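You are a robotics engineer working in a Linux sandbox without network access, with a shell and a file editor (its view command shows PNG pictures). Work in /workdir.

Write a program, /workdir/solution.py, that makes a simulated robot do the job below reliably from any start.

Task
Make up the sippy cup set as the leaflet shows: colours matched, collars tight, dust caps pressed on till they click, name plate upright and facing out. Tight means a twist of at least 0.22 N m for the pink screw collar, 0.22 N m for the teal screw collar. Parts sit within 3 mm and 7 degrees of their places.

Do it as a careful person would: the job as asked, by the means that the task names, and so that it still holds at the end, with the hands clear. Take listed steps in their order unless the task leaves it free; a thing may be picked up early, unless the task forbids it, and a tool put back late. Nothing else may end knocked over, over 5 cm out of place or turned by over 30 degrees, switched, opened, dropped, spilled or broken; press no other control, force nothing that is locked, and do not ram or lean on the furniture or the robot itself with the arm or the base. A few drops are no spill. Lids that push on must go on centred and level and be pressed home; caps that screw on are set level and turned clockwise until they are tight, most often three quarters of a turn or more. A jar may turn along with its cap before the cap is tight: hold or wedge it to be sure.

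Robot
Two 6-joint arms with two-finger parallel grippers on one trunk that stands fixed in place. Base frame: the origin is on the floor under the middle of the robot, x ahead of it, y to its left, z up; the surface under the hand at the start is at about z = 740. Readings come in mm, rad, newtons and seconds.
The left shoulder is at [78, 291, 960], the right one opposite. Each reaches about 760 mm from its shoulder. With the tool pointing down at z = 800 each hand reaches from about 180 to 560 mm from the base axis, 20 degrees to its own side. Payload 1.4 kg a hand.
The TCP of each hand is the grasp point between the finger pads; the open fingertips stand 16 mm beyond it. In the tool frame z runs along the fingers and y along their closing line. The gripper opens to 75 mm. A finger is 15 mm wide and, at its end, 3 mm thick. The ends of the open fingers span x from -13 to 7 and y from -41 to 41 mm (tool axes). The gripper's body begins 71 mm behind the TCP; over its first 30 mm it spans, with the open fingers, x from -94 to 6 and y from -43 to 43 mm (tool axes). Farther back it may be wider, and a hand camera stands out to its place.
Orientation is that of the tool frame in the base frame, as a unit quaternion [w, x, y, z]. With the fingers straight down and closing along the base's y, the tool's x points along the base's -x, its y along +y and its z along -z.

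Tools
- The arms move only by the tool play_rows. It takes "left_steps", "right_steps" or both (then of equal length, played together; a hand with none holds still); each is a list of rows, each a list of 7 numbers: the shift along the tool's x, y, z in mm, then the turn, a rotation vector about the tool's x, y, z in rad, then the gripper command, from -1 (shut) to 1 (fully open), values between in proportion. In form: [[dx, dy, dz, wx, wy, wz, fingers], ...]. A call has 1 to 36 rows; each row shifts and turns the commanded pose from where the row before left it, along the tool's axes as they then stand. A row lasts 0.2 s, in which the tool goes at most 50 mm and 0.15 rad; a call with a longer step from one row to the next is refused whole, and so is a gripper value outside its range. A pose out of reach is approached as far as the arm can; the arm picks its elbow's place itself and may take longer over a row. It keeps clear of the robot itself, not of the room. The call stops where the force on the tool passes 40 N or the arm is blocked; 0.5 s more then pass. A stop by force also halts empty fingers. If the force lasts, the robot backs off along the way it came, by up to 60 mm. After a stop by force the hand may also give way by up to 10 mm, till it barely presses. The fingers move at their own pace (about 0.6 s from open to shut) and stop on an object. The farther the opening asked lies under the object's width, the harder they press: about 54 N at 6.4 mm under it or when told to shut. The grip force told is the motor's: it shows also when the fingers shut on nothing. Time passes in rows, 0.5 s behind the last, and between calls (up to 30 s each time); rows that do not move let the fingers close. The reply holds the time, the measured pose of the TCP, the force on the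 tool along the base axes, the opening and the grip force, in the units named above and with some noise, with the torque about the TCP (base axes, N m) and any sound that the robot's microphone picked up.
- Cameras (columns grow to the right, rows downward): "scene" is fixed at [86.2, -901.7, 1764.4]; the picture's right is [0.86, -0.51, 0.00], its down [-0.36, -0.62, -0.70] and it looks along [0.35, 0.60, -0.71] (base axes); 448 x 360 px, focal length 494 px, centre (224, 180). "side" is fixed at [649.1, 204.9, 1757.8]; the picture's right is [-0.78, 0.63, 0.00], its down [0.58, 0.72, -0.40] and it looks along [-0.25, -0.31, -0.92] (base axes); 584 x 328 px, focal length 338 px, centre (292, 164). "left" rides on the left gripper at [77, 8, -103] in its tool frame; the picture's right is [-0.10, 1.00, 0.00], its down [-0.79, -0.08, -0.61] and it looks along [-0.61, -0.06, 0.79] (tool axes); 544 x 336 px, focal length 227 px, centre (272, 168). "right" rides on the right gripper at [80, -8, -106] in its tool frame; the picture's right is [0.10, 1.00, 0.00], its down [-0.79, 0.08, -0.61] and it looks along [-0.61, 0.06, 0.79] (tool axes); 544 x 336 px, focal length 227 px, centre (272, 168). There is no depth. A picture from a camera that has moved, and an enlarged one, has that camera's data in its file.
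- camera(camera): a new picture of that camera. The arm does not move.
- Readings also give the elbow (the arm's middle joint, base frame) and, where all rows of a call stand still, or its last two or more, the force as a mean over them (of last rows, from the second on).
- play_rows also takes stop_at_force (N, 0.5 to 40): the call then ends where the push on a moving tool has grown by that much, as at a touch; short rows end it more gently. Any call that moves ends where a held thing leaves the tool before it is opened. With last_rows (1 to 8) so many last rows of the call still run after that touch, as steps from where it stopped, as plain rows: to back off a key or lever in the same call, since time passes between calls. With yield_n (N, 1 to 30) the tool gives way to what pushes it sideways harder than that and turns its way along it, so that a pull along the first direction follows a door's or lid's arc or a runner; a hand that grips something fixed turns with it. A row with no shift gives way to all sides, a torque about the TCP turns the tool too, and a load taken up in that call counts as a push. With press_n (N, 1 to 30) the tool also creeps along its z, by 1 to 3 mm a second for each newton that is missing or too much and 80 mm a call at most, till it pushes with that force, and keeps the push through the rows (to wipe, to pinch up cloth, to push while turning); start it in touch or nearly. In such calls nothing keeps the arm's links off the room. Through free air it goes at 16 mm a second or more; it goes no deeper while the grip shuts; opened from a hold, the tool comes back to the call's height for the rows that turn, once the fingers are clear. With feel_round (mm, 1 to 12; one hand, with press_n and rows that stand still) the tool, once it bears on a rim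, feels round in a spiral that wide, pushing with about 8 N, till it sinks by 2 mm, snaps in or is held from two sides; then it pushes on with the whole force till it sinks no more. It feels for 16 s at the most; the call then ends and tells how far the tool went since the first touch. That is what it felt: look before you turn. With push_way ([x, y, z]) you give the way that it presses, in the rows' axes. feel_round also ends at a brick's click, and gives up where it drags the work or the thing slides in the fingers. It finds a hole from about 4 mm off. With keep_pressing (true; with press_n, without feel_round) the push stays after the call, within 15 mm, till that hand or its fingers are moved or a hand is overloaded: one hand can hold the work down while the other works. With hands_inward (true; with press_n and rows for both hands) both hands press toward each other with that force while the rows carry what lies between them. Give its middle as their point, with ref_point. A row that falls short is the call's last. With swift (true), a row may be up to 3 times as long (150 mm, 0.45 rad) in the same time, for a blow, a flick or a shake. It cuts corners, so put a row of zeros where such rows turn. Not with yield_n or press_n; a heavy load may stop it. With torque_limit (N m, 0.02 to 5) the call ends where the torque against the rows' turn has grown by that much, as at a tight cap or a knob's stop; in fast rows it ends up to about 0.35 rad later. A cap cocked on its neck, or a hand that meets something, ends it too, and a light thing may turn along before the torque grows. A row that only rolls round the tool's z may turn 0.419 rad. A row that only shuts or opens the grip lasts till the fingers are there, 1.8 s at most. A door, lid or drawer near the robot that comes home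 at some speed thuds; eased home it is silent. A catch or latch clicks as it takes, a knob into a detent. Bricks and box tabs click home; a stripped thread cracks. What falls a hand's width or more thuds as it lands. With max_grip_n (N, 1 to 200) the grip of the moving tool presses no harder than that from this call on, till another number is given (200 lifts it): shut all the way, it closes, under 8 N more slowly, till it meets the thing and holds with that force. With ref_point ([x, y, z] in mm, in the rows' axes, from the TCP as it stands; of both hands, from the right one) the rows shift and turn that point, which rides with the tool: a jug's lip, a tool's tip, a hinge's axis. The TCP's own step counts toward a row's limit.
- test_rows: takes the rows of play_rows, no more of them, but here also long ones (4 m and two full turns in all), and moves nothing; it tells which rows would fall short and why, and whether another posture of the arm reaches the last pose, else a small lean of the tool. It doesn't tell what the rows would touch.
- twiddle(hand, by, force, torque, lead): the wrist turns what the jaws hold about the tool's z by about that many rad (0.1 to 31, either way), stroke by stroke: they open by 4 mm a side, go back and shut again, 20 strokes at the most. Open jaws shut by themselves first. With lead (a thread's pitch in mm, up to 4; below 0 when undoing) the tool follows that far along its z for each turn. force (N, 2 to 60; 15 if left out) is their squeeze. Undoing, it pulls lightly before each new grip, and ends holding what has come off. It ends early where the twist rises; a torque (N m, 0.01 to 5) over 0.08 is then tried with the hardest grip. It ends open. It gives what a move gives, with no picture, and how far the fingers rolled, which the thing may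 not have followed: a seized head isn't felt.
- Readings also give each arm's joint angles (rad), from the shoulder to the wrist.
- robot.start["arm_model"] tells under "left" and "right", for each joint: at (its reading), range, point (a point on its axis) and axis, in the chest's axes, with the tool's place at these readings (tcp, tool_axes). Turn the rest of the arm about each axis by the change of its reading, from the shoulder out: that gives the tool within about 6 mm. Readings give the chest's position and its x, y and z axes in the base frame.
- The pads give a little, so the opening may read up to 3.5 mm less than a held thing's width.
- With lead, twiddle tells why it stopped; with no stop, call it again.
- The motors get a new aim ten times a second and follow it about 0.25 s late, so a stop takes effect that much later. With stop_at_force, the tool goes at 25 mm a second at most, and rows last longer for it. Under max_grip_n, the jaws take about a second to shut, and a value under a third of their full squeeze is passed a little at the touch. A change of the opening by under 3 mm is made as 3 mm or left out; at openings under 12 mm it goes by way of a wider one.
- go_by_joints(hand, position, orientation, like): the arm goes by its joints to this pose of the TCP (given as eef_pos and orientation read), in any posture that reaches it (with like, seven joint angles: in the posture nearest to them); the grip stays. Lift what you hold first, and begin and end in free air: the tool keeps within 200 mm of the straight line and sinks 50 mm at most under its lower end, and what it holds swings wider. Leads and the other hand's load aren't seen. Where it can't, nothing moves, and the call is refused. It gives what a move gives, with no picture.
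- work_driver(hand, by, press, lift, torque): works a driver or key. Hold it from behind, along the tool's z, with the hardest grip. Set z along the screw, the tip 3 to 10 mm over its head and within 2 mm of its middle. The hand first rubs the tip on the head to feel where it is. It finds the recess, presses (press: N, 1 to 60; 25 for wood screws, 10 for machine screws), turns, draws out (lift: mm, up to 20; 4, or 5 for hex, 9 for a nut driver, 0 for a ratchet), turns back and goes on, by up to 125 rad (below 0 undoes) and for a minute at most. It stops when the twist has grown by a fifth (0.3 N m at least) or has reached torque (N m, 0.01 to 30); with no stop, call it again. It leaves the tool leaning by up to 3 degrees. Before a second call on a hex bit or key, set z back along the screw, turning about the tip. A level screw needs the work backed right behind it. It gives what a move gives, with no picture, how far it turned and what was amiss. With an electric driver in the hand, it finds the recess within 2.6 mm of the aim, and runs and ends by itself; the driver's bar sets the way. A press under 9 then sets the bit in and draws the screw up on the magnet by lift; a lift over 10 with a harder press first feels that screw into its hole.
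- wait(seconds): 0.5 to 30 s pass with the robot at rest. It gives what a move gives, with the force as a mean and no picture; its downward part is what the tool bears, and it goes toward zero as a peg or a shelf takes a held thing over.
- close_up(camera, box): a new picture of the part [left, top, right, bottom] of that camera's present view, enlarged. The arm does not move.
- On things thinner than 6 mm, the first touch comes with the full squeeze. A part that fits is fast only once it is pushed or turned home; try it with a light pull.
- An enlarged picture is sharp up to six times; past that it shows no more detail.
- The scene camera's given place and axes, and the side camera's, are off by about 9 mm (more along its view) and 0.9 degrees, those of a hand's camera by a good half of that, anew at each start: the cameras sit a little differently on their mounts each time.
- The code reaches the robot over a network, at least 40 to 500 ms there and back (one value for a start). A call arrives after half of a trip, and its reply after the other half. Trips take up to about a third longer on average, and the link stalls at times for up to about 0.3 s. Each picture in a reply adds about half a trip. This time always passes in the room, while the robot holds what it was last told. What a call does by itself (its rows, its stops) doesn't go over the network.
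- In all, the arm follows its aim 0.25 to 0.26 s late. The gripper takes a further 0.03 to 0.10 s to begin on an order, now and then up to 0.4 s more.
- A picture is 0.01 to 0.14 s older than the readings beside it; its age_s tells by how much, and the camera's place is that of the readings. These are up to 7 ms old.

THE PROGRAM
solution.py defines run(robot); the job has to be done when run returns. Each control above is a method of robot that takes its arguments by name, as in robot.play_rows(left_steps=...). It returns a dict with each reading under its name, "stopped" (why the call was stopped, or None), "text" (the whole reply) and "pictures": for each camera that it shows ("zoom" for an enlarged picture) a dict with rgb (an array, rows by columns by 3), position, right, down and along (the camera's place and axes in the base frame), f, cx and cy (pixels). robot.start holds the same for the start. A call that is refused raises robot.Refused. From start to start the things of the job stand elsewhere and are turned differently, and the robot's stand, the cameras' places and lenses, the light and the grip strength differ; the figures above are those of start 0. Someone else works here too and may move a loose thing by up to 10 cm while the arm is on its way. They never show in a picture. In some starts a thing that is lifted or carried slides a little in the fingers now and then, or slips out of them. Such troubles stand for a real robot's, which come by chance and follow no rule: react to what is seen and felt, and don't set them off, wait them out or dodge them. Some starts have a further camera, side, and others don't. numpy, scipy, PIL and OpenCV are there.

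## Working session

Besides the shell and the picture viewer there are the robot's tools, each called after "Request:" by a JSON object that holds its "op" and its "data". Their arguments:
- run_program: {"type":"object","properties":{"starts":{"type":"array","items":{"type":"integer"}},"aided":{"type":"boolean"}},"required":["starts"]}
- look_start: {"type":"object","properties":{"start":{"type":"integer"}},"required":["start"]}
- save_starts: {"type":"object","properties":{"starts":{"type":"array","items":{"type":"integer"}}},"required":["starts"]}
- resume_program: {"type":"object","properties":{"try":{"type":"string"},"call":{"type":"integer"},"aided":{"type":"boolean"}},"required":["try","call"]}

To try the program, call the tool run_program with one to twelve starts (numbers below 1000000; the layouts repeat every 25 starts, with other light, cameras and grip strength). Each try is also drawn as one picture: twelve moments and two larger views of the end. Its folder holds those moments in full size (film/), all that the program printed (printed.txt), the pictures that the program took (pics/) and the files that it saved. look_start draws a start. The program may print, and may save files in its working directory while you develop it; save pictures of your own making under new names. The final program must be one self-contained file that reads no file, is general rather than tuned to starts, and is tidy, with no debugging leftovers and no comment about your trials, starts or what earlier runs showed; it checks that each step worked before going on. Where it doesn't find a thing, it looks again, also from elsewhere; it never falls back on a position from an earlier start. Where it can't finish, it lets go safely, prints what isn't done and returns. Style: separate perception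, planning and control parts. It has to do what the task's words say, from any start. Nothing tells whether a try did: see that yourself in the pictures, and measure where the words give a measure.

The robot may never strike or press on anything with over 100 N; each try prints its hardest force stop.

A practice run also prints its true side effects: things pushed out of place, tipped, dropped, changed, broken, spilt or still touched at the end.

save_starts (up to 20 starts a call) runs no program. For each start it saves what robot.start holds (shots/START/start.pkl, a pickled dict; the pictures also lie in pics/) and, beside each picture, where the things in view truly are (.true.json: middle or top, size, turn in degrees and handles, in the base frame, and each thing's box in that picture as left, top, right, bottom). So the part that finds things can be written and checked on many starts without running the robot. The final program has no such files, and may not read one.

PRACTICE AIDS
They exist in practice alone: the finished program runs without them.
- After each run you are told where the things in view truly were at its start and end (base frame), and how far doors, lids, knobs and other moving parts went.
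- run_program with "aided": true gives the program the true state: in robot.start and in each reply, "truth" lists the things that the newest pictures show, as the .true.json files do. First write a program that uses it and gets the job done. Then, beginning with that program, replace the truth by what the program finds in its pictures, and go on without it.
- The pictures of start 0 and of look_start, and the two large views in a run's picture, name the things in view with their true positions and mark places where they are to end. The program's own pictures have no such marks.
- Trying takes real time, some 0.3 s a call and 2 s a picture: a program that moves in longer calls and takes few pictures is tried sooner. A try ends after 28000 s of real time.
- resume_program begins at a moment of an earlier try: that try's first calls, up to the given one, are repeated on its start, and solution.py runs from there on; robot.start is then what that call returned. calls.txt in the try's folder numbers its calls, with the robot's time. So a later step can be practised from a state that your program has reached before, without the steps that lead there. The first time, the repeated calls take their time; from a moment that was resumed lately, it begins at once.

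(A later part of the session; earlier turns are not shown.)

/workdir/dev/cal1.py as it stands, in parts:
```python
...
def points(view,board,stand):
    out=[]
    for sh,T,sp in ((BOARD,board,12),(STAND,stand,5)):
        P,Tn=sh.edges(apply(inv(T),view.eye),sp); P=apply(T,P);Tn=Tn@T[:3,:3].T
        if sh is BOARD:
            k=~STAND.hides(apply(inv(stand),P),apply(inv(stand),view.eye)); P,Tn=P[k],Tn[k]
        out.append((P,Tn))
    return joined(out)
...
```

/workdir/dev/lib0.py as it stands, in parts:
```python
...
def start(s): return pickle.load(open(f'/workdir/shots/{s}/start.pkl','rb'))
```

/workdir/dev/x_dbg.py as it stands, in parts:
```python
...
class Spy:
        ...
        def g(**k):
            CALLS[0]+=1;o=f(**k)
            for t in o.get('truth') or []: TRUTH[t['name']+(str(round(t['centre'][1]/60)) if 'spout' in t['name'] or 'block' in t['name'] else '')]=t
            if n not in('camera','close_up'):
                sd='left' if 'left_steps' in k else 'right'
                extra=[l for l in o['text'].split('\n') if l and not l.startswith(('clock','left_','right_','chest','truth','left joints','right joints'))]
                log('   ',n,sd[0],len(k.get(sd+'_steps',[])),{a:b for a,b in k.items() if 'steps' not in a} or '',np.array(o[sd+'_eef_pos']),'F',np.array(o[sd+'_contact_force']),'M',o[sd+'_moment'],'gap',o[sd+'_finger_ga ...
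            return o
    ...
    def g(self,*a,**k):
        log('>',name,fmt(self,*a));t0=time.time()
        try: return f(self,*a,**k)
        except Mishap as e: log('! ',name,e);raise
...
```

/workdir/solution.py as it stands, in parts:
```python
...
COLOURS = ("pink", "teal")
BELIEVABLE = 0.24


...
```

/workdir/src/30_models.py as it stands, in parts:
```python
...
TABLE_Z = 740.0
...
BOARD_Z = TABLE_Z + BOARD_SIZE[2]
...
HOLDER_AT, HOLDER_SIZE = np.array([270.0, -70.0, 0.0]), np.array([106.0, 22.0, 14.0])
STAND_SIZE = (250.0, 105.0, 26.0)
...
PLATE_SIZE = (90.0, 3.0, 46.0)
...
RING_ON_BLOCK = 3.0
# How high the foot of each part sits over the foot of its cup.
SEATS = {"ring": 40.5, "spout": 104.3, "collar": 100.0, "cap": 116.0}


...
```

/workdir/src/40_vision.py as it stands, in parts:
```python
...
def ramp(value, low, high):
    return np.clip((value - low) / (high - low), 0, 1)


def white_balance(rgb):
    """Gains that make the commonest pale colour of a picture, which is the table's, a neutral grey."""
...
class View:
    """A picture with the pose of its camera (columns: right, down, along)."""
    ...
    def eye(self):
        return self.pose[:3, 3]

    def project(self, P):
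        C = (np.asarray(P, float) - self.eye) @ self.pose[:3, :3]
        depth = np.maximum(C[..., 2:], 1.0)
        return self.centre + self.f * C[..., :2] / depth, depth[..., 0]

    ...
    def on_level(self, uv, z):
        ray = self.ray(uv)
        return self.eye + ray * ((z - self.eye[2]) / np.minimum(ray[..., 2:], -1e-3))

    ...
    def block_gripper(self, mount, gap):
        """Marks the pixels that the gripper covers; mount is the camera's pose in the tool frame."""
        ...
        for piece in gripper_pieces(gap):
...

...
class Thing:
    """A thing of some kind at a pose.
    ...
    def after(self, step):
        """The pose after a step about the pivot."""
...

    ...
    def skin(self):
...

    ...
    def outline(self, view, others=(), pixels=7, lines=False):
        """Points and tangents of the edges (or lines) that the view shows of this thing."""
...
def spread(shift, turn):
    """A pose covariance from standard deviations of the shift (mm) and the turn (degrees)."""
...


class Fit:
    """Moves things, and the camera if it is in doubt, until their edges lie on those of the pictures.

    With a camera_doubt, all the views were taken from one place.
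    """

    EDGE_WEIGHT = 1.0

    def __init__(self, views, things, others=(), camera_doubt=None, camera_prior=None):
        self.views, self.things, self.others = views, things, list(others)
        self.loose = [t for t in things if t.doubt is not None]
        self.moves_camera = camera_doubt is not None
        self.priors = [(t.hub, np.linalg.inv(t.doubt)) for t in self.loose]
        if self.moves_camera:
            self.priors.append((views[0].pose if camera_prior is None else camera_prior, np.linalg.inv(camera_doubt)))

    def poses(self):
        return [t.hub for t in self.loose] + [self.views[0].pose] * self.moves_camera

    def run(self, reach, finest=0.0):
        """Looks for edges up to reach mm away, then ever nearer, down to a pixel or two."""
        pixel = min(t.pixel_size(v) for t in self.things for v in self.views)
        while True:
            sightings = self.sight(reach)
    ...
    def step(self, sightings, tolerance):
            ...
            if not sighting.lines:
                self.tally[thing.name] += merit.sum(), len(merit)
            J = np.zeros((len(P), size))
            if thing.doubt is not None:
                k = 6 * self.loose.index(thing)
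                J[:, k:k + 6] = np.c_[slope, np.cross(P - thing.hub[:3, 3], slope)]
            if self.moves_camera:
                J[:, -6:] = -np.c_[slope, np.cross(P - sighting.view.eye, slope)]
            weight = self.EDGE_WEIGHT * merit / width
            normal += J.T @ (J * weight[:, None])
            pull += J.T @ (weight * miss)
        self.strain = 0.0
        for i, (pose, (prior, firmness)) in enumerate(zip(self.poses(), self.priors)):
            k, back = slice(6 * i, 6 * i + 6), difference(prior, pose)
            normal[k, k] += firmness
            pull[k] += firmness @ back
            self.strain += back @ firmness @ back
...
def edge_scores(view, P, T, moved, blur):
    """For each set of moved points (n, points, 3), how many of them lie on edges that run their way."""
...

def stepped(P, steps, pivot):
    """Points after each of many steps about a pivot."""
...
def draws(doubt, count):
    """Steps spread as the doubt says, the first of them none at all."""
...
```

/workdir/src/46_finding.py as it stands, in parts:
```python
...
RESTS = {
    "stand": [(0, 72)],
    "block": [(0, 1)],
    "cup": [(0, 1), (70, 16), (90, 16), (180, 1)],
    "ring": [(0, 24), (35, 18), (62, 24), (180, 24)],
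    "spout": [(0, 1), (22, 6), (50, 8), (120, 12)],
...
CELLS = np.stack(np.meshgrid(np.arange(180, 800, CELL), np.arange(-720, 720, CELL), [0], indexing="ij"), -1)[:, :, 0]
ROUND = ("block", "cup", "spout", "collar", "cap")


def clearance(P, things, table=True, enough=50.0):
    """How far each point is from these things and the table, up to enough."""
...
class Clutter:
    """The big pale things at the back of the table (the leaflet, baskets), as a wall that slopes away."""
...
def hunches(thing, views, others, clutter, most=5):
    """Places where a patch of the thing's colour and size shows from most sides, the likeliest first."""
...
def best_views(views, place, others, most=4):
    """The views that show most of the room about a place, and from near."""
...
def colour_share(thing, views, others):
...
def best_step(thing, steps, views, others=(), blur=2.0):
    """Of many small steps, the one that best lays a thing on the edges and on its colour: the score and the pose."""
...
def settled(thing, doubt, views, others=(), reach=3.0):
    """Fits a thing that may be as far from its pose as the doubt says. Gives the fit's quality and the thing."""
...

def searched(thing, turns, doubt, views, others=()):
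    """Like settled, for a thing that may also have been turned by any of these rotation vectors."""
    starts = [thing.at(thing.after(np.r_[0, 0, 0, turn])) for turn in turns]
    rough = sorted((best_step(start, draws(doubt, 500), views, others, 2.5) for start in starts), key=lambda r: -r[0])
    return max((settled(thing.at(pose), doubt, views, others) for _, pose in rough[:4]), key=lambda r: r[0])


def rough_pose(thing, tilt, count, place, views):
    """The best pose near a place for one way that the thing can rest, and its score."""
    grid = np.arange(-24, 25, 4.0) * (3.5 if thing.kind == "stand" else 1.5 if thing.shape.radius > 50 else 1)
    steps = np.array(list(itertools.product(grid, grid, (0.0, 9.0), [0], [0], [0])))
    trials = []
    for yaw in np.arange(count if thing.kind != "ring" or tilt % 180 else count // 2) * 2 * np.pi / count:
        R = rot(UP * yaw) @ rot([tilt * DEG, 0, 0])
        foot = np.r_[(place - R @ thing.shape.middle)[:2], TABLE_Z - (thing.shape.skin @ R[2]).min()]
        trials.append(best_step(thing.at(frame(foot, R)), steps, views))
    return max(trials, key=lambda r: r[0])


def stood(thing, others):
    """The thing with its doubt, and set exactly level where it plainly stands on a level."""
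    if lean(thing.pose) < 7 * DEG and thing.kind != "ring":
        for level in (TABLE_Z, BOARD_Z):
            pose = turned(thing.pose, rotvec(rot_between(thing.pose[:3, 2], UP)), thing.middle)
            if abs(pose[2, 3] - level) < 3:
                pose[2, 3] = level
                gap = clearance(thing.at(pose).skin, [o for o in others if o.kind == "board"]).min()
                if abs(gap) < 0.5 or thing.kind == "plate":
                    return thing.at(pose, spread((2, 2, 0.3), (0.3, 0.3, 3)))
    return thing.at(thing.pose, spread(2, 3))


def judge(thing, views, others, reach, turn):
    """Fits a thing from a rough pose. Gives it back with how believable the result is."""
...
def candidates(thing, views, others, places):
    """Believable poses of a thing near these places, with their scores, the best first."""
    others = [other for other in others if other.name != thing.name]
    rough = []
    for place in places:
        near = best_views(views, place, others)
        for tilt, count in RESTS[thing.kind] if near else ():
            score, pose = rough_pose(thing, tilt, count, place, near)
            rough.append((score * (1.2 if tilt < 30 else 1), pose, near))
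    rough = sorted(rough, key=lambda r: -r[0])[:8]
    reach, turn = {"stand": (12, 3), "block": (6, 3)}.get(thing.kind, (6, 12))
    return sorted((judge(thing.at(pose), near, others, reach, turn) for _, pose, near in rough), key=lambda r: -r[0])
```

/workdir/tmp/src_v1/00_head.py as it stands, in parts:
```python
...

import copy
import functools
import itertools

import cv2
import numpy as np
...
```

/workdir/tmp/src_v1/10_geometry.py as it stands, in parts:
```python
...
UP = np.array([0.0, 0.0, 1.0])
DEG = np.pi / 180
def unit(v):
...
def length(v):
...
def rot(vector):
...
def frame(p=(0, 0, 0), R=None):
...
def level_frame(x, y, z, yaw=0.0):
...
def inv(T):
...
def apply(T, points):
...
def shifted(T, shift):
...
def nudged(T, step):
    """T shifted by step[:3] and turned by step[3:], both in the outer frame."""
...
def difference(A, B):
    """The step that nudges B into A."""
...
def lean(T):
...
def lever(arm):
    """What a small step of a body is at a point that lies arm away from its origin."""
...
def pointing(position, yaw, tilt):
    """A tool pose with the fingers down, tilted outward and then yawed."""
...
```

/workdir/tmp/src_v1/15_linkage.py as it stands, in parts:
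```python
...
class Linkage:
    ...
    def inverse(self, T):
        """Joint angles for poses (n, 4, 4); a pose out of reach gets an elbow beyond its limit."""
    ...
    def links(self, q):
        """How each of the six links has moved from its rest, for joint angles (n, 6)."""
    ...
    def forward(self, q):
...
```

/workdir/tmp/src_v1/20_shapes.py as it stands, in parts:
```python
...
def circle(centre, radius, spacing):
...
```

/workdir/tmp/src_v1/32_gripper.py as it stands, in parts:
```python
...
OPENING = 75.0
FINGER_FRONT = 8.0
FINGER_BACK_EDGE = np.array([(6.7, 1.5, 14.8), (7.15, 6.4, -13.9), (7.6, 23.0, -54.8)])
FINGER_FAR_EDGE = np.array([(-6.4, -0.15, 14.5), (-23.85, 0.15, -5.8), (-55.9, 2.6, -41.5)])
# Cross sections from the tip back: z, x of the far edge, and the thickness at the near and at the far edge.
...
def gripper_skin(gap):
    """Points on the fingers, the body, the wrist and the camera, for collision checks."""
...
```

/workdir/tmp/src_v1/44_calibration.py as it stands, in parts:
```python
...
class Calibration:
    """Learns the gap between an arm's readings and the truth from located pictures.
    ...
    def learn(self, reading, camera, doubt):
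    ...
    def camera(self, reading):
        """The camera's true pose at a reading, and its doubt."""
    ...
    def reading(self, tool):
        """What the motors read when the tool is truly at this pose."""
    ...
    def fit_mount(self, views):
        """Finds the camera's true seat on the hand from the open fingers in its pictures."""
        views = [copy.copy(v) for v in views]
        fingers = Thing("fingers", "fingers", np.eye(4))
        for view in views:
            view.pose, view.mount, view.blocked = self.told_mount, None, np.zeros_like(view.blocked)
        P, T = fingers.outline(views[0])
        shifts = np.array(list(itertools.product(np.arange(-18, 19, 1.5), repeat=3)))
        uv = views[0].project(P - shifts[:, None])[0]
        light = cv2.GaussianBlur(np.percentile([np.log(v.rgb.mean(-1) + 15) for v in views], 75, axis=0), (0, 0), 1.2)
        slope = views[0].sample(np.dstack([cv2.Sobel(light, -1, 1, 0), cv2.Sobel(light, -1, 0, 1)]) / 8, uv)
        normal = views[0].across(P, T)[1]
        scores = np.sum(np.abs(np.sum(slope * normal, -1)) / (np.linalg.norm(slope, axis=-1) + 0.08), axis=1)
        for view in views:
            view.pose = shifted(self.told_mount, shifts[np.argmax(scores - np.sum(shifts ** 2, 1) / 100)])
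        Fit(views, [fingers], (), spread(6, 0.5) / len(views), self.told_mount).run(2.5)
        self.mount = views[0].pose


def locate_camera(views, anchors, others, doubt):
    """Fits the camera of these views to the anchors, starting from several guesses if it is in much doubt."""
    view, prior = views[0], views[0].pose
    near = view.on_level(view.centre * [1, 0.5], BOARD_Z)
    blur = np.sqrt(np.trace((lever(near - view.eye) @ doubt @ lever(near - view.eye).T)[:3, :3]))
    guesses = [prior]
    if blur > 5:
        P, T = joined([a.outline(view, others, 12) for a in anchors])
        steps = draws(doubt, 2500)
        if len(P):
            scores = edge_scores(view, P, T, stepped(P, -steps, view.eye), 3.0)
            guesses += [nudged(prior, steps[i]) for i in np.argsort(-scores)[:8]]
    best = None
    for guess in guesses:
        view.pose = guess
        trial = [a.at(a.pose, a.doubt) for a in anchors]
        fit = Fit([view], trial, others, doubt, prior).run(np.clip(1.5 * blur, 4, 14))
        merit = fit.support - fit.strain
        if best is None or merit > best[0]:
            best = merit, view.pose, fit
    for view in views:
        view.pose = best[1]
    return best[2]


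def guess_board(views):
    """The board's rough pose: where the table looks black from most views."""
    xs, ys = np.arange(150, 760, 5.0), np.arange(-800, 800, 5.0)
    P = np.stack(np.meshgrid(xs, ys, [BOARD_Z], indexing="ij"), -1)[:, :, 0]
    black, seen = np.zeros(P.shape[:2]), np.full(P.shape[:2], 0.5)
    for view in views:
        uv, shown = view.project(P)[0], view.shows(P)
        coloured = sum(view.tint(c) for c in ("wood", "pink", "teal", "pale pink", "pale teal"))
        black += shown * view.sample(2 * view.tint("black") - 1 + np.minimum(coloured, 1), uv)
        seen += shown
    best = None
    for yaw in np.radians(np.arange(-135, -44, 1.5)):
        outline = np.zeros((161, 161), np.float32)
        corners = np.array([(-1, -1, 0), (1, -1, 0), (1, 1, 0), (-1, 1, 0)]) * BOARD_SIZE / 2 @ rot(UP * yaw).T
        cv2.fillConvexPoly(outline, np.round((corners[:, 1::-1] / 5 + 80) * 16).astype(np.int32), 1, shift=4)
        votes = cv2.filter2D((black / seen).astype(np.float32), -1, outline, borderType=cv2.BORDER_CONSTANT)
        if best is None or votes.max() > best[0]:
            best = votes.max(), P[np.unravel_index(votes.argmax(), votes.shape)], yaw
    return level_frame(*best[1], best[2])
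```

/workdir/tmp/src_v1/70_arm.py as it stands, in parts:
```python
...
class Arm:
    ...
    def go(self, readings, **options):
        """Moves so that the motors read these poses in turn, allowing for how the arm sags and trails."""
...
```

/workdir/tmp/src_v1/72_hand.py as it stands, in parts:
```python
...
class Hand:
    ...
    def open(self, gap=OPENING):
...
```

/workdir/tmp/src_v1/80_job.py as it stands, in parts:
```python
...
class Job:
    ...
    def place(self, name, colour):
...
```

```bash
cd /workdir && cp -r src tmp/src_v2 && python3 - <<'EOF'
import re
p='src/46_finding.py';s=open(p).read()
a=s.index('def searched(');b=s.index('def rough_pose(')
s=s[:a]+s[b:]
s=s.replace('''def rough_pose(thing, tilt, count, place, views):
    """The best pose near a place for one way that the thing can rest, and its score."""
    grid = np.arange(-24, 25, 4.0) * (3.5 if thing.kind == "stand" else 1.5 if thing.shape.radius > 50 else 1)
    steps = np.array(list(itertools.product(grid, grid, (0.0, 9.0), [0], [0], [0])))
''','''def rough_pose(thing, tilt, count, place, levels, views):
    """The best pose near a place, on one of these levels, for one way that the thing can rest; and its score."""
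    grid = np.arange(-24, 25, 4.0) * (3.5 if thing.kind == "stand" else 1.5 if thing.shape.radius > 50 else 1)
    steps = np.array(list(itertools.product(grid, grid, levels, [0], [0], [0])))
''')
s=s.replace('''TABLE_Z - (thing.shape.skin @ R[2]).min()]
        trials''','''-(thing.shape.skin @ R[2]).min()]
        trials''')
s=s.replace('''        near = best_views(views, place, others)
        for tilt, count in RESTS[thing.kind] if near else ():
            score, pose = rough_pose(thing, tilt, count, place, near)
''','''        near, levels = best_views(views, place, others), [TABLE_Z, BOARD_Z]
        levels += [t.pose[2, 3] + STAND_SIZE[2] for t in others if t.kind == "stand" and t.distance(place[None]) < 20]
        for tilt, count in RESTS[thing.kind] if near else ():
            score, pose = rough_pose(thing, tilt, count, place, levels, near)
''')
s=s.replace("return thing.at(pose, spread((2, 2, 0.3), (0.3, 0.3, 3)))","return thing.at(pose, spread((2.5, 2.5, 0.1), (0.05, 0.05, 2)))")
s=s.replace('ROUND = ("block", "cup", "spout", "collar", "cap")\n','BELIEVABLE = 0.24\n')
open(p,'w').write(s)

p='src/30_models.py';s=open(p).read()
s=s.replace('''# How high the foot of each part sits over the foot of its cup.
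SEATS = {"ring": 40.5, "spout": 104.3, "collar": 100.0, "cap": 116.0}
''','''# What each part goes on, and how high its foot then sits over the foot of that.
SEATS = {"ring": ("cup", 40.5), "spout": ("cup", 104.3), "collar": ("cup", 105.5), "cap": ("collar", 16.0)}
COLLAR_DOWN, THREAD_PITCH = 100.0, 3.7
CAP_HEIGHT = 34.0
ROUND = ("cup", "spout", "collar", "cap")
''')
open(p,'w').write(s)

p='src/32_gripper.py';s=open(p).read()
s=s.replace('''FINGER_FRONT = 8.0
''','''FINGER_FRONT = 8.0
PAD_MIDDLE, CAMERA_AT = np.array([0.0, 0.0, 9.0]), np.array([78.0, 0.0, -104.0])
''')
open(p,'w').write(s)
p='src/00_head.py';s=open(p).read()
s=s.replace("import copy\n","import collections\nimport contextlib\nimport copy\n").replace("import itertools\n","import itertools\nimport re\n")
open(p,'w').write(s)
EOF
cat > src/47_tracking.py <<'EOF'
# ======================================================================
# Perception: following a thing whose pose is roughly known.
# ======================================================================

def compass(count):
    return circle((0, 0, 0), 1.0, 2 * np.pi / (count + 0.5))[0]


# Steps that a thing may have made unseen: pushed aside, caught askew on its seat, spun round, swung in the fingers.
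PUSHED = [np.r_[way * mm, 0, 0, 0] for way in compass(8) for mm in (9, 18)]
ASKEW = [np.r_[0, 0, mm, way * degrees * DEG] for way in compass(8) for mm, degrees in ((4, 12), (9, 25), (18, 12))]
ASKEW += [np.r_[0, 0, mm, 0, 0, 0] for mm in (0, 8, 16, 24)]
SPUN = [np.r_[0, 0, 0, UP * degrees * DEG] for degrees in range(-90, 90, 10)]
SWUNG = [np.r_[0, 0, mm, 0, degrees * DEG, 0] for mm in (0, 7) for degrees in (0, -12, 12, -25, 25, -40, 40)]
SWUNG += [np.r_[0, 0, 0, degrees * DEG, 0, 0] for degrees in (-12, 12)]


def searched(thing, steps, doubt, views, others):
    """Fits a thing that may have made any of these steps. Gives the best fit's quality and the thing."""
    starts = [thing.at(thing.after(step)) for step in steps]
    rough = sorted((best_step(start, draws(doubt, 400), views, others, 2.5) for start in starts), key=lambda r: -r[0])
    return max((settled(thing.at(pose), doubt, views, others) for _, pose in rough[:4]), key=lambda r: r[0])


def clearly_better(quality, than):
    return quality > max(1.15 * than + 0.02, BELIEVABLE)


def track_held(held, view, mount, others):
    """The quality of a held thing's fit and its pose in the tool frame."""
    tool = view.pose @ inv(mount)
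    others = [other.at(inv(tool) @ other.pose) for other in others]
    view, trial = copy.copy(view), held.at(held.pose, held.doubt)
    view.pose, trial.pivot = mount, apply(inv(held.pose), PAD_MIDDLE)
    quality = Fit([view], [trial], others).run(2.5).quality(trial)
    # The plate is seen edge on, so that many far poses fit it about as well as the true one.
    if held.kind != "plate" or quality < 0.35:
        far_quality, far = searched(trial, SWUNG, spread((4, 1, 4), (3, 6, 3)), [view], others)
        if clearly_better(far_quality, quality):
            return far_quality, far.pose
    return quality, trial.pose


def track(thing, steps, views, board, others, camera_doubt):
    """Fits a thing near its known pose or after one of these steps, and the camera with it.

    Gives the fit's quality and what doubt is left about the camera.
    """
    offset = lever(thing.middle - views[0].eye)
    doubt = thing.doubt + offset @ camera_doubt @ offset.T
    trial, expected = thing.at(thing.pose, doubt), thing.hub
    trial.pose = best_step(trial, draws(doubt, 600), views[:1], others, 1.5)[1]
    quality = Fit(views[:1], [trial], others).run(2.5).quality(trial)
    if len(steps):
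        far_quality, far = searched(thing, steps, doubt + spread(2.5, 5), views[:1], others)
        if clearly_better(far_quality, quality):
            quality, trial, expected = far_quality, far, far.hub
    if quality < BELIEVABLE:
        return quality, camera_doubt
    trial.doubt = thing.doubt
    fit = Fit(views, [trial, board], others, 4 * camera_doubt, priors={trial.name: expected}).run(1.5)
    thing.pose = trial.pose
    return quality, fit.doubt()
EOF
cat > src/48_scene.py <<'EOF'
# ======================================================================
# Perception: all that is known about the table.
# ======================================================================

COLOURS = ("teal", "pink")
# How much a part in the set may differ from where the stand says it is.
PLAY = {"ring": spread((1, 1, 0.5), (0.5, 0.5, 4)), "collar": spread((1, 1, 1.5), (0.2, 0.2, 1)),
        "cap": spread(1, (2, 2, 1)), "plate": spread((0.7, 2, 1), (4, 1.5, 0.7))}
NO_PLAY = spread((1, 1, 0.2), (0.1, 0.1, 1))


def kit():
    """The things to find, the big ones first because they hide the others."""
    things = [Thing("stand", "stand", colour="wood")]
    things += [Thing(f"block {n}", "block", colour="wood") for n in (1, 2)]
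    for kind, shade in (("cup", "pale "), ("ring", ""), ("collar", ""), ("cap", "pale ")):
        things += [Thing(f"{colour} {kind}", kind, colour=shade + colour) for colour in COLOURS]
    things += [Thing(f"spout {n}", "spout", colour="white") for n in (1, 2)]
    return things + [Thing("plate", "plate", colour="purple")]


class Scene:
    """The things whose place is known, by name. The parts that are in the set ride on the stand."""

    def __init__(self):
        self.things, self.riders, self.clutter = {}, {}, Clutter([])

    def others(self, *things):
        names = [thing.name for thing in things]
        return [other for other in self.things.values() if other.name not in names]

    def put(self, thing):
        known = self.things.setdefault(thing.name, thing)
        known.pose, known.doubt = thing.pose, thing.doubt
        return known

    def remove(self, thing):
        self.things.pop(thing.name, None)
        self.riders.pop(thing.name, None)

    def mount(self, thing, pose):
        self.put(thing.at(pose, PLAY.get(thing.kind, NO_PLAY)))
        self.riders[thing.name] = inv(self.things["stand"].pose) @ pose

    def carry_riders(self):
        for name, seat in self.riders.items():
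            self.things[name].pose = self.things["stand"].pose @ seat

    def likely_poses(self, thing):
        """Poses worth trying before a search: where the thing was, and where the kit keeps it."""
        poses = [self.things[thing.name].pose] if thing.name in self.things else []
        if thing.kind == "plate":
            poses += [self.things["board"].pose @ level_frame(*HOLDER_AT, yaw) for yaw in (0, np.pi)]
        if thing.kind == "block":
            poses += [frame((*t.middle[:2], BOARD_Z)) for t in self.others()
                      if t.kind == "ring" and t.name not in self.riders]
        return poses

    def find(self, thing, views):
        """Looks for a thing in located pictures, and notes where it is or that it is missing."""
        others, found = self.others(thing), []
        for pose in self.likely_poses(thing):
            near = best_views(views, thing.at(pose).middle, others)
            if near:
                found.append(judge(thing.at(pose), near, others, 2.5, 2))
        if max((score for score, _ in found), default=0) < 1.5 * BELIEVABLE:
            found += candidates(thing, views, others, hunches(thing, views, others, self.clutter))
        score, best = max(found, key=lambda entry: entry[0], default=(0, None))
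        if score > BELIEVABLE:
            self.put(best)
        elif not (thing.kind == "stand" and self.riders):
            self.remove(thing)

    def take_stock(self, views):
        """Finds all the loose things, and then once more those that were hidden by the others."""
        for thing in kit():
            if thing.name not in self.riders:
                self.find(thing, views)
            self.carry_riders()
        for thing in self.missing():
            self.find(thing, views)

    def missing(self):
        return [thing for thing in kit() if thing.name not in self.things]
EOF
python3 - <<'EOF'
p='/workdir/src/40_vision.py';s=open(p).read()
old=s[s.index('class Fit:'):s.index('    def poses(self):')]
new='''class Fit:
    """Moves things, and the camera if it is in doubt, until their edges lie on those of the pictures.

    With a camera_doubt, all the views were taken from one place. The priors name where a thing's hub
    or the camera is expected, if not where it starts.
    """

    def __init__(self, views, things, others=(), camera_doubt=None, priors=()):
        self.views, self.things, self.others = views, things, list(others)
        self.loose = [t for t in things if t.doubt is not None]
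        self.moves_camera, priors = camera_doubt is not None, dict(priors)
        self.priors = [(priors.get(t.name, t.hub), np.linalg.inv(t.doubt)) for t in self.loose]
        if self.moves_camera:
            self.priors.append((priors.get("camera", views[0].pose), np.linalg.inv(camera_doubt)))

'''
s=s.replace(old,new).replace("weight = self.EDGE_WEIGHT * merit / width","weight = merit / width")
open(p,'w').write(s)
p='/workdir/src/44_calibration.py';s=open(p).read()
s=s.replace("spread(6, 0.5) / len(views), self.told_mount)","spread(6, 0.5) / len(views), {\"camera\": self.told_mount})")
old=s[s.index('def locate_camera('):s.index('def guess_board(')]
new='''def locate_camera(view, board, others, doubt):
    """Fits a view's camera to the board, from several guesses if it is in much doubt. Gives the doubt left."""
    prior = view.pose
    offset = lever(view.on_level(view.centre * [1, 0.5], BOARD_Z) - view.eye)
    blur = np.sqrt(np.trace((offset @ doubt @ offset.T)[:3, :3]))
    guesses = [prior]
    P, T = board.outline(view, others, 12)
    if blur > 5 and len(P):
        steps = draws(doubt, 2500)
        scores = edge_scores(view, P, T, stepped(P, -steps, view.eye), 3.0)
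        guesses += [nudged(prior, steps[i]) for i in np.argsort(-scores)[:8]]
    fits = []
    for guess in guesses:
        view.pose = guess
        fit = Fit([view], [board], others, doubt, {"camera": prior}).run(np.clip(1.5 * blur, 4, 14))
        fits.append((fit.support - fit.strain, view.pose, fit.doubt()))
    _, view.pose, doubt = max(fits, key=lambda entry: entry[0])
    return doubt


'''
s=s.replace(old,new)
open(p,'w').write(s)
EOF
cat > src/49_eye.py <<'EOF'
# ======================================================================
# Perception: what a hand's camera tells.
# ======================================================================

class Eye:
    """The camera on one hand. It keeps track of where that hand truly is."""

    def __init__(self, robot, arm, scene):
        self.robot, self.arm, self.scene = robot, arm, scene
        told_mount = inv(arm.reading) @ View(robot.start["pictures"][arm.side]).pose
        self.calibration = Calibration(arm.linkage, told_mount)
        self.balance, self.fix = 1.0, np.eye(4)

    @property
    def tool(self):
        return self.fix @ self.calibration.tool(self.arm.reading)

    def reading_for(self, tool):
        return self.calibration.reading(inv(self.fix) @ tool)

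    def picture(self):
        return self.robot.camera(camera=self.arm.side)["pictures"][self.arm.side]

    def adapt(self, pictures):
        """Learns the camera's colour cast and its seat on the hand, from pictures taken with open fingers."""
        self.balance = np.median([white_balance(picture["rgb"]) for picture in pictures], axis=0)
        self.calibration.fit_mount([View(picture, None, self.balance) for picture in pictures])

    def view(self, picture, pose=None):
        view = View(picture, pose, self.balance)
        view.block_gripper(self.calibration.mount, self.arm.gap)
        return view

    def locate(self, picture, reading, others):
        """Makes a view of a picture by finding its camera from the board. Gives it with the camera's doubt."""
        prior, doubt = self.calibration.camera(reading)
        view = self.view(picture, prior)
        return view, locate_camera(view, self.scene.things["board"], others, doubt)

    def overview(self, picture, reading):
        view, doubt = self.locate(picture, reading, self.scene.others())
        self.calibration.learn(reading, view.pose, doubt)
        return view

    def close_up(self, view, P):
        """An enlarged view of these points."""
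        uv = view.project(P)[0]
        middle, half = (uv.min(0) + uv.max(0)) / 2, np.maximum(np.ptp(uv, axis=0) / 2 + 14, 45)
        middle = np.clip(middle, 30, view.size - 30)
        box = [int(v) for v in (*np.maximum(middle - half, 0), *np.minimum(middle + half, view.size))]
        return self.view(self.robot.close_up(camera=self.arm.side, box=box)["pictures"]["zoom"], view.pose)

    def look(self, target=None, held=None, steps=(), spot=None):
        """Measures the camera, a held thing and a target, near a spot on it. Tells whether the target is there."""
        scene, board = self.scene, self.scene.things["board"]
        load = [held.at(self.tool @ held.pose)] if held else []
        view, doubt = self.locate(self.picture(), self.arm.reading, scene.others() + load)
        if target and target.name in scene.riders:
            doubt = track(scene.things["stand"], (), [view], board, scene.others() + load, doubt)[1]
            scene.carry_riders()
        P = [apply(view.pose @ inv(self.calibration.mount), held.skin)] if held else []
        if target:
            P.append(target.skin if spot is None else target.skin[np.linalg.norm(target.skin - spot, axis=1) < 55])
        views = [self.close_up(view, np.vstack(P)), view]
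        if held:
            held.pose = track_held(held, views[0], self.calibration.mount, scene.others())[1]
            load = [held.at(view.pose @ inv(self.calibration.mount) @ held.pose)]
        there = True
        if target:
            quality, doubt = track(target, steps, views, board, scene.others(target) + load, doubt)
            there = quality >= BELIEVABLE
            if target.kind == "stand":
                scene.carry_riders()
            elif target.name not in scene.riders and target.colour != "white":
                there = there and colour_share(target, views[:1], scene.others() + load) > 0.15
        self.calibration.learn(self.arm.reading, view.pose, doubt)
        self.fix = view.pose @ inv(self.calibration.camera(self.arm.reading)[0])
        return there
EOF
cat > src/50_grasps.py <<'EOF'
# ======================================================================
# Planning: the ways to handle each kind of thing.
# ======================================================================

# How hard a kind is gripped (N) and from how far it is approached; how high it is lifted to come clear of its seat,
# how high over the seat it is lined up for the last time, and how high it is let go.
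Handling = collections.namedtuple("Handling", "squeeze stand_off lift entry drop")
HANDLING = {
    "cup": Handling(25, 90, 25, 17, 0.5),
    "ring": Handling(18, 50, 32, 27, 4.0),
    "spout": Handling(10, 55, 20, 9, 0.7),
    "collar": Handling(25, 50, 38, 11, 0.3),
    "cap": Handling(12, 60, 32, 9, 1.3),
    "plate": Handling(35, 50, 24, 17.5, 6.0),
}


class Grasp:
    """A tool pose in a thing's frame, with the thing's width there and a cost.

    The pads meet the thing at a point that lies depth beyond the TCP. Grasps of one family differ only
    by a symmetry of the thing, so that it can be taken with one and set down with another.
    """

    def __init__(self, family, point, depth, width, yaw, tilt, skew=0, roll=0, cost=0.0):
        twist = frame(R=rot([skew * DEG, 0, 0]) @ rot(UP * roll * DEG))
        self.tool = pointing(point, yaw * DEG, tilt * DEG) @ twist @ frame((0, 0, -depth))
        self.family, self.width, self.square = (family, tilt, skew, roll), width, not skew and not roll
        self.cost = cost + (skew / 11) ** 2 + (max(abs(tilt - 15) - 10, 0) / 22) ** 2
        self.opening = min(width + 20, OPENING) if width else 0.0

    def as_held(self, held):
        """This grasp for a thing that truly sits at held in the hand."""
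        other = copy.copy(self)
        other.tool, other.cost = inv(held), 0.0
        return other


def contact(toe, depth, tilt):
    """Where the pads meet a thing's axis when the fingertips reach down to the height toe."""
    return UP * (toe + (16 - depth) * abs(np.cos(tilt * DEG)) + 7 * abs(np.sin(tilt * DEG)))


def round_grasps(toe, depth, width, tilts=range(-35, 92, 7), skews=(0, -10, 10, -20, 20), cost=0.0):
    return [Grasp(toe, contact(toe, depth, tilt), depth, width, yaw, tilt, skew, cost=cost)
            for yaw in range(0, 360, 15) for tilt in tilts for skew in skews]


def ring_grasps():
    """Across the rim, clear of the handles; or, for a ring that lies on its side, by the faces of its rim."""
    across = [Grasp(yaw % 180, contact(43, 11, tilt), 11, 58, yaw, tilt, skew,
                    cost=(max(abs(yaw % 180 - 90) - 40, 0) / 20) ** 2)
              for yaw in (*range(34, 147, 8), *range(214, 327, 8))
              for tilt in range(-49, 57, 7) for skew in (0, -12, 12)]
    by_faces = [Grasp(yaw % 180, rot(UP * yaw * DEG) @ (-26, 0, 50), 10, 8, yaw, tilt, roll=roll)
                for yaw in (*range(45, 136, 15), *range(225, 316, 15)) for tilt in (80, 90) for roll in (-90, 90)]
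    return across + by_faces


def plate_grasps():
    """By its faces, near its upper edge."""
    return [Grasp((x, yaw), (x, 0, 38), 10, PLATE_SIZE[1], yaw, tilt, cost=(x / 20) ** 2)
            for x in range(-32, 33, 8) for yaw in (0, 180) for tilt in range(-10, 51, 5)]


GRASPS = {
    "cup": (round_grasps(52, 0, 58, range(-70, 77, 7), (0, -10, 10))
            + round_grasps(18, 0, 58, range(90, 141, 10), (0, -10, 10))),
    "ring": ring_grasps(),
    "spout": round_grasps(11.6, 10, 23),
    "collar": round_grasps(2.5, 11, 56),
    "cap": round_grasps(3, 8, 48),
    "plate": plate_grasps(),
}
# Shut fingertips just over the top of a cap.
POKES = round_grasps(CAP_HEIGHT + 5, 16, 0, range(0, 50, 7), (0,))
EOF
cat > src/52_planner.py <<'EOF'
# ======================================================================
# Planning: where a hand can go, and how a part gets to its place.
# ======================================================================

def backed(tool, distance):
    return tool @ frame((0, 0, -distance))


def carried(poses, points):
    """Points of a frame at each of many poses."""
    return points @ poses[:, :3, :3].transpose(0, 2, 1) + poses[:, None, :3, 3]


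class Planner:
    """Plans for one arm among the things of the scene. A cost is infinite for what cannot be done."""

    def __init__(self, linkage, scene):
        self.linkage, self.scene = linkage, scene

    def strain(self, tools, slack=0.0):
        """The cost of reaching each of these poses."""
        q = self.linkage.inverse(tools)
        room = self.linkage.room(q)
        cost = 2 * ramp(room, 0.4, 0.05) ** 2 + 0.15 * q[:, 5] ** 2 + 0.5 * q[:, 4] ** 2
        return np.where(room > 0.05 - 0.15 * slack, cost, np.inf)

    def tightness(self, tools, gap, things, slack=0.0):
        """The cost of having the gripper at each of these poses among things."""
        P = carried(tools, gripper_skin(gap))
        low = clearance(P, [t for t in things if t.kind == "board"], enough=15).min(1)
        near = clearance(P, [t for t in things if t.kind != "board"], table=False, enough=15).min(1)
        cost = 3 * ramp(near, 14, 2) ** 2 + ramp(low, 4, 1) + 8 * ramp(self.scene.clutter.distance(P).min(1), 12, -40)
        return np.where((low > 1.0 - 2 * slack) & (near > 2.0 - 2.5 * slack), cost, np.inf)

    def murk(self, tools, thing):
        """The cost of other things standing between the hand's camera and a thing."""
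        P = thing.middle + (carried(tools, CAMERA_AT[None]) - thing.middle) * np.linspace(0.2, 1, 12)[:, None]
        others = [t for t in self.scene.others(thing) if length((t.middle - thing.middle)[:2]) > 20]
        gaps = np.minimum(clearance(P, others, table=False), self.scene.clutter.distance(P) + 10)
        return 3 * ramp(gaps.min(1), 12, -12)

    def costs(self, thing, grasps, lift, slack=0.0):
        """The cost of each grasp of a thing as it lies, with the approach and a lift."""
        tools, stand_off = thing.pose @ np.array([g.tool for g in grasps]), HANDLING[thing.kind].stand_off
        stops = tools, frame(UP * lift) @ tools, backed(tools, stand_off)
        costs = np.array([g.cost for g in grasps]) + np.max([self.strain(T, slack) for T in stops], axis=0)
        others, openings = self.scene.others(thing), np.array([g.opening for g in grasps])
        for opening, (share, weight) in itertools.product(set(openings), ((0, 1.0), (0.4, 0.3), (1, 0.3))):
            rows = np.flatnonzero(np.isfinite(costs) & (openings == opening))
            if len(rows):
                at = backed(tools[rows], share * stand_off)
                costs[rows] += weight * (self.tightness(at, opening, others, slack) + self.murk(at, thing))
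                own = clearance(carried(at, gripper_skin(opening)), [thing], table=False, enough=5).min(1)
                costs[rows[own < 2.5 - 5 * slack]] = np.inf
        return costs

    def best(self, thing, grasps, lift=0.0, slack=0.0):
        costs = self.costs(thing, grasps, lift, slack)
        return costs.min(), grasps[costs.argmin()]

    def options(self, thing):
        """For each family, the best grasp of a thing as it lies: {family: (cost, grasp)}."""
        grasps, best = GRASPS[thing.kind], {}
        costs = self.costs(thing, grasps, HANDLING[thing.kind].lift)
        for i in np.argsort(costs)[:np.isfinite(costs).sum()]:
            best.setdefault(grasps[i].family, (costs[i], grasps[i]))
        return best

    def turn(self, thing, angle):
        """How best to turn a thing about its own axis by up to an angle: the cost, the grasp and how far it gets."""
        grasps = np.array([g for g in GRASPS[thing.kind] if g.square])
        worst, choices = np.zeros(len(grasps)), [(np.inf, (None, 0.0))]
        for share in np.linspace(0, 1, int(abs(angle) / (10 * DEG)) + 2):
            rows = np.isfinite(worst)
            if rows.any():
                costs = self.costs(thing.at(thing.pose @ level_frame(0, 0, 0, share * angle)), grasps[rows], 0.0)
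                worst[rows] = np.maximum(worst[rows], costs)
                choices += [(worst.min() + 12 * (1 - share), (grasps[worst.argmin()], share * angle))] * int(share > 0)
        return min(choices, key=lambda choice: choice[0])

    def viewpoint(self, thing, axis=None):
        """A tool pose from which the hand's camera sees a thing well, if need be along an axis; with its cost."""
        ways = list(itertools.product(range(-120, 121, 15), range(-15, 46, 15), (70, 100, 130)))
        tools = np.array([pointing(thing.middle, yaw * DEG, tilt * DEG) @ frame((-25, 0, -distance))
                          for yaw, tilt, distance in ways])
        costs = self.strain(tools) + self.murk(tools, thing) + np.array(ways)[:, 2] / 60
        costs += 3 * self.tightness(shifted_all(tools, -10 * UP), OPENING, self.scene.others())
        if axis is not None:
            costs += 5 * (1 - np.abs(unit(carried(tools, CAMERA_AT[None])[:, 0] - thing.middle) @ axis))
        return costs.min(), tools[costs.argmin()]

    def gaps(self, postures, body):
        """The least clearance of the hand's body and of the forearm in each posture."""
        hand, things = carried(self.linkage.forward(postures), body), self.scene.others()
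        forearm = carried(self.linkage.links(postures)[2], np.linspace(*self.linkage.points[2:4], 4))
        gaps = np.minimum(clearance(hand, things).min(1), clearance(forearm, things, enough=100).min(1) - 55)
        return np.minimum(gaps, self.scene.clutter.distance(hand).min(1))

    def line(self, a, b):
        """Postures from a to b, some 12 mm apart."""
        ends = self.linkage.forward(np.array([a, b]))
        n = int(max(np.abs(b - a).max() / 0.05, length(difference(*ends)[:3]) / 12)) + 2
        return np.linspace(a, b, n)

    def path(self, start, goal, body):
        """Tool poses that lead from start to goal through free air, or None."""
        ends = self.linkage.inverse(np.array([start, goal]))
        tight = self.gaps(ends, body)

        def free(a, b):
            postures = self.line(a, b)
            places = self.linkage.forward(postures)[:, None, :3, 3]
            away = np.linalg.norm(places - [start[:3, 3], goal[:3, 3]], axis=-1)
            return np.all(self.gaps(postures, body) > np.minimum((tight - 1.5 + away / 6).min(1), 25))

        def ways_out(tool, q):
            inward = unit((self.linkage.base - tool[:3, 3]) * [1, 1, 0])
            shifts = [UP * up + inward * back + np.cross(UP, inward) * side
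                      for up in (10, 40, 80, 130, 190) for back in (0, 40, 90, 150) for side in (0, -60, 60)]
            postures = self.linkage.inverse(np.array([shifted(tool, s) for s in sorted(shifts, key=length)]))
            return [q, *postures[self.linkage.room(postures) > -0.1]]

        outs, ins = ways_out(start, ends[0]), ways_out(goal, ends[1])
        leads_out = functools.cache(lambda i: i == 0 or free(ends[0], outs[i]))
        leads_in = functools.cache(lambda j: j == 0 or free(ins[j], ends[1]))
        for i, j in sorted(itertools.product(range(len(outs)), range(len(ins))), key=lambda p: p[0] ** 2 + p[1] ** 2):
            if leads_out(i) and leads_in(j) and free(outs[i], ins[j]):
                corners = [ends[0], *[outs[i]] * (i > 0), *[ins[j]] * (j > 0), ends[1]]
                lines = [self.line(a, b)[:0:-2][::-1] for a, b in zip(corners, corners[1:])]
                return self.linkage.forward(np.vstack(lines))
        return None


# At what tilt the kinds that may have fallen over can be laid down again.
LYING = {"cup": 90 * DEG, "ring": 62 * DEG}
MOVE_COST = 4.0
# One hand takes a thing with a grasp and sets it down at a pose, which is its goal or a way station.
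Move = collections.namedtuple("Move", "side grasp pose final")


def free_spots(thing, scene, most=7):
    """Places on the board, in reach of both arms, where a thing can stand with room around it."""
    board, others = scene.things["board"], [t for t in scene.others(thing) if t.kind != "board"]
    P = np.array(list(itertools.product(np.arange(-330, 331, 10.0), np.arange(-70, 71, 10.0), [20.0])))
    P = apply(board.pose, P)
    room = np.min([clearance(P + UP * z, others, False, 100) for z in (0, 30)], axis=0) - thing.shape.radius
    room = np.minimum(room, np.linalg.norm(P - apply(board.pose, HOLDER_AT), axis=1) - 55 - thing.shape.radius)
    merit = np.minimum(room, 35) - np.hypot(P[:, 0] - 400, P[:, 1]) / 8
    merit[room < (-20 if thing.kind in LYING else 6)] = -np.inf
    spots = []
    while len(spots) < most and np.isfinite(merit.max()):
        spots.append(P[merit.argmax()] - 20 * UP)
        merit[np.linalg.norm(P - P[merit.argmax()], axis=1) < 45] = -np.inf
    return spots


def resting(thing, spot, tilt, yaw):
    """The pose of a thing that lies over a spot with this tilt about its own x."""
    R = rot(UP * yaw) @ rot([tilt, 0, 0])
    return frame(np.r_[(spot - R @ thing.shape.middle)[:2], spot[2] - (thing.shape.skin @ R[2]).min()], R)


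def way_stations(thing, scene):
    """Poses in which a thing may be set down on its way."""
    spots, yaws = free_spots(thing, scene), np.radians(np.arange(0, 360, 20))
    if thing.kind == "ring":
        blocks = [t for t in scene.others(thing) if t.kind == "block"]
        poses = [level_frame(*(b.pose[:3, 3] + UP * RING_ON_BLOCK), yaw) for b in blocks for yaw in yaws[:9]]
    elif thing.kind == "plate":
        poses = [scene.things["board"].pose @ level_frame(*HOLDER_AT, yaw) for yaw in (0, np.pi)]
    else:
        poses = [frame(spot) for spot in spots]
    if lean(thing.pose) > 40 * DEG and thing.kind in LYING:
        poses += [resting(thing, spot, LYING[thing.kind], yaw) for spot in spots[:3] for yaw in yaws]

    def in_the_way(other, pose):
        under = other.kind == "board" or other is support(pose, scene)
        return not under and other.distance(thing.at(pose).skin).min() < 8

    return [pose for pose in poses if not any(in_the_way(other, pose) for other in scene.others(thing))]


def support(pose, scene):
    """The block under a pose, or else the board."""
    blocks = [t for t in scene.others() if t.kind == "block" and length((t.pose - pose)[:2, 3]) < 5]
    return blocks[0] if blocks else scene.things["board"]


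def plan_move(thing, goal, scene, planners):
    """The first move of the cheapest chain that brings a thing to its goal, or None."""
    poses = [thing.pose, goal, *way_stations(thing, scene)]
    rises = [0.0, HANDLING[thing.kind].drop] + [0.0] * len(poses)
    options = functools.cache(lambda i, side: planners[side].options(thing.at(shifted(poses[i], UP * rises[i]))))

    def moves(i, j):
        return [(cost + options(j, side)[family][0] + MOVE_COST * (j > 1), Move(side, grasp, poses[j], j == 1))
                for side in planners for family, (cost, grasp) in options(i, side).items()
                if family in options(j, side)]

    reached, done = {0: (0.0, None)}, set()
    while waiting := reached.keys() - done:
        i = min(waiting, key=lambda k: reached[k][0])
        cost, first = reached[i]
        if i == 1:
            return first
        done.add(i)
        for j in sorted(set(range(len(poses))) - done):
            if cost + MOVE_COST * (j > 1) < reached.get(1, [np.inf])[0]:
                step, move = min(moves(i, j), key=lambda m: m[0], default=(np.inf, None))
                if cost + step < reached.get(j, [np.inf])[0]:
                    reached[j] = cost + step, first or move
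    return None
EOF
sed -i 's/shifted_all(tools, -10 \* UP)/frame(-10 * UP) @ tools/' src/52_planner.py
```

```text
(no output)
```

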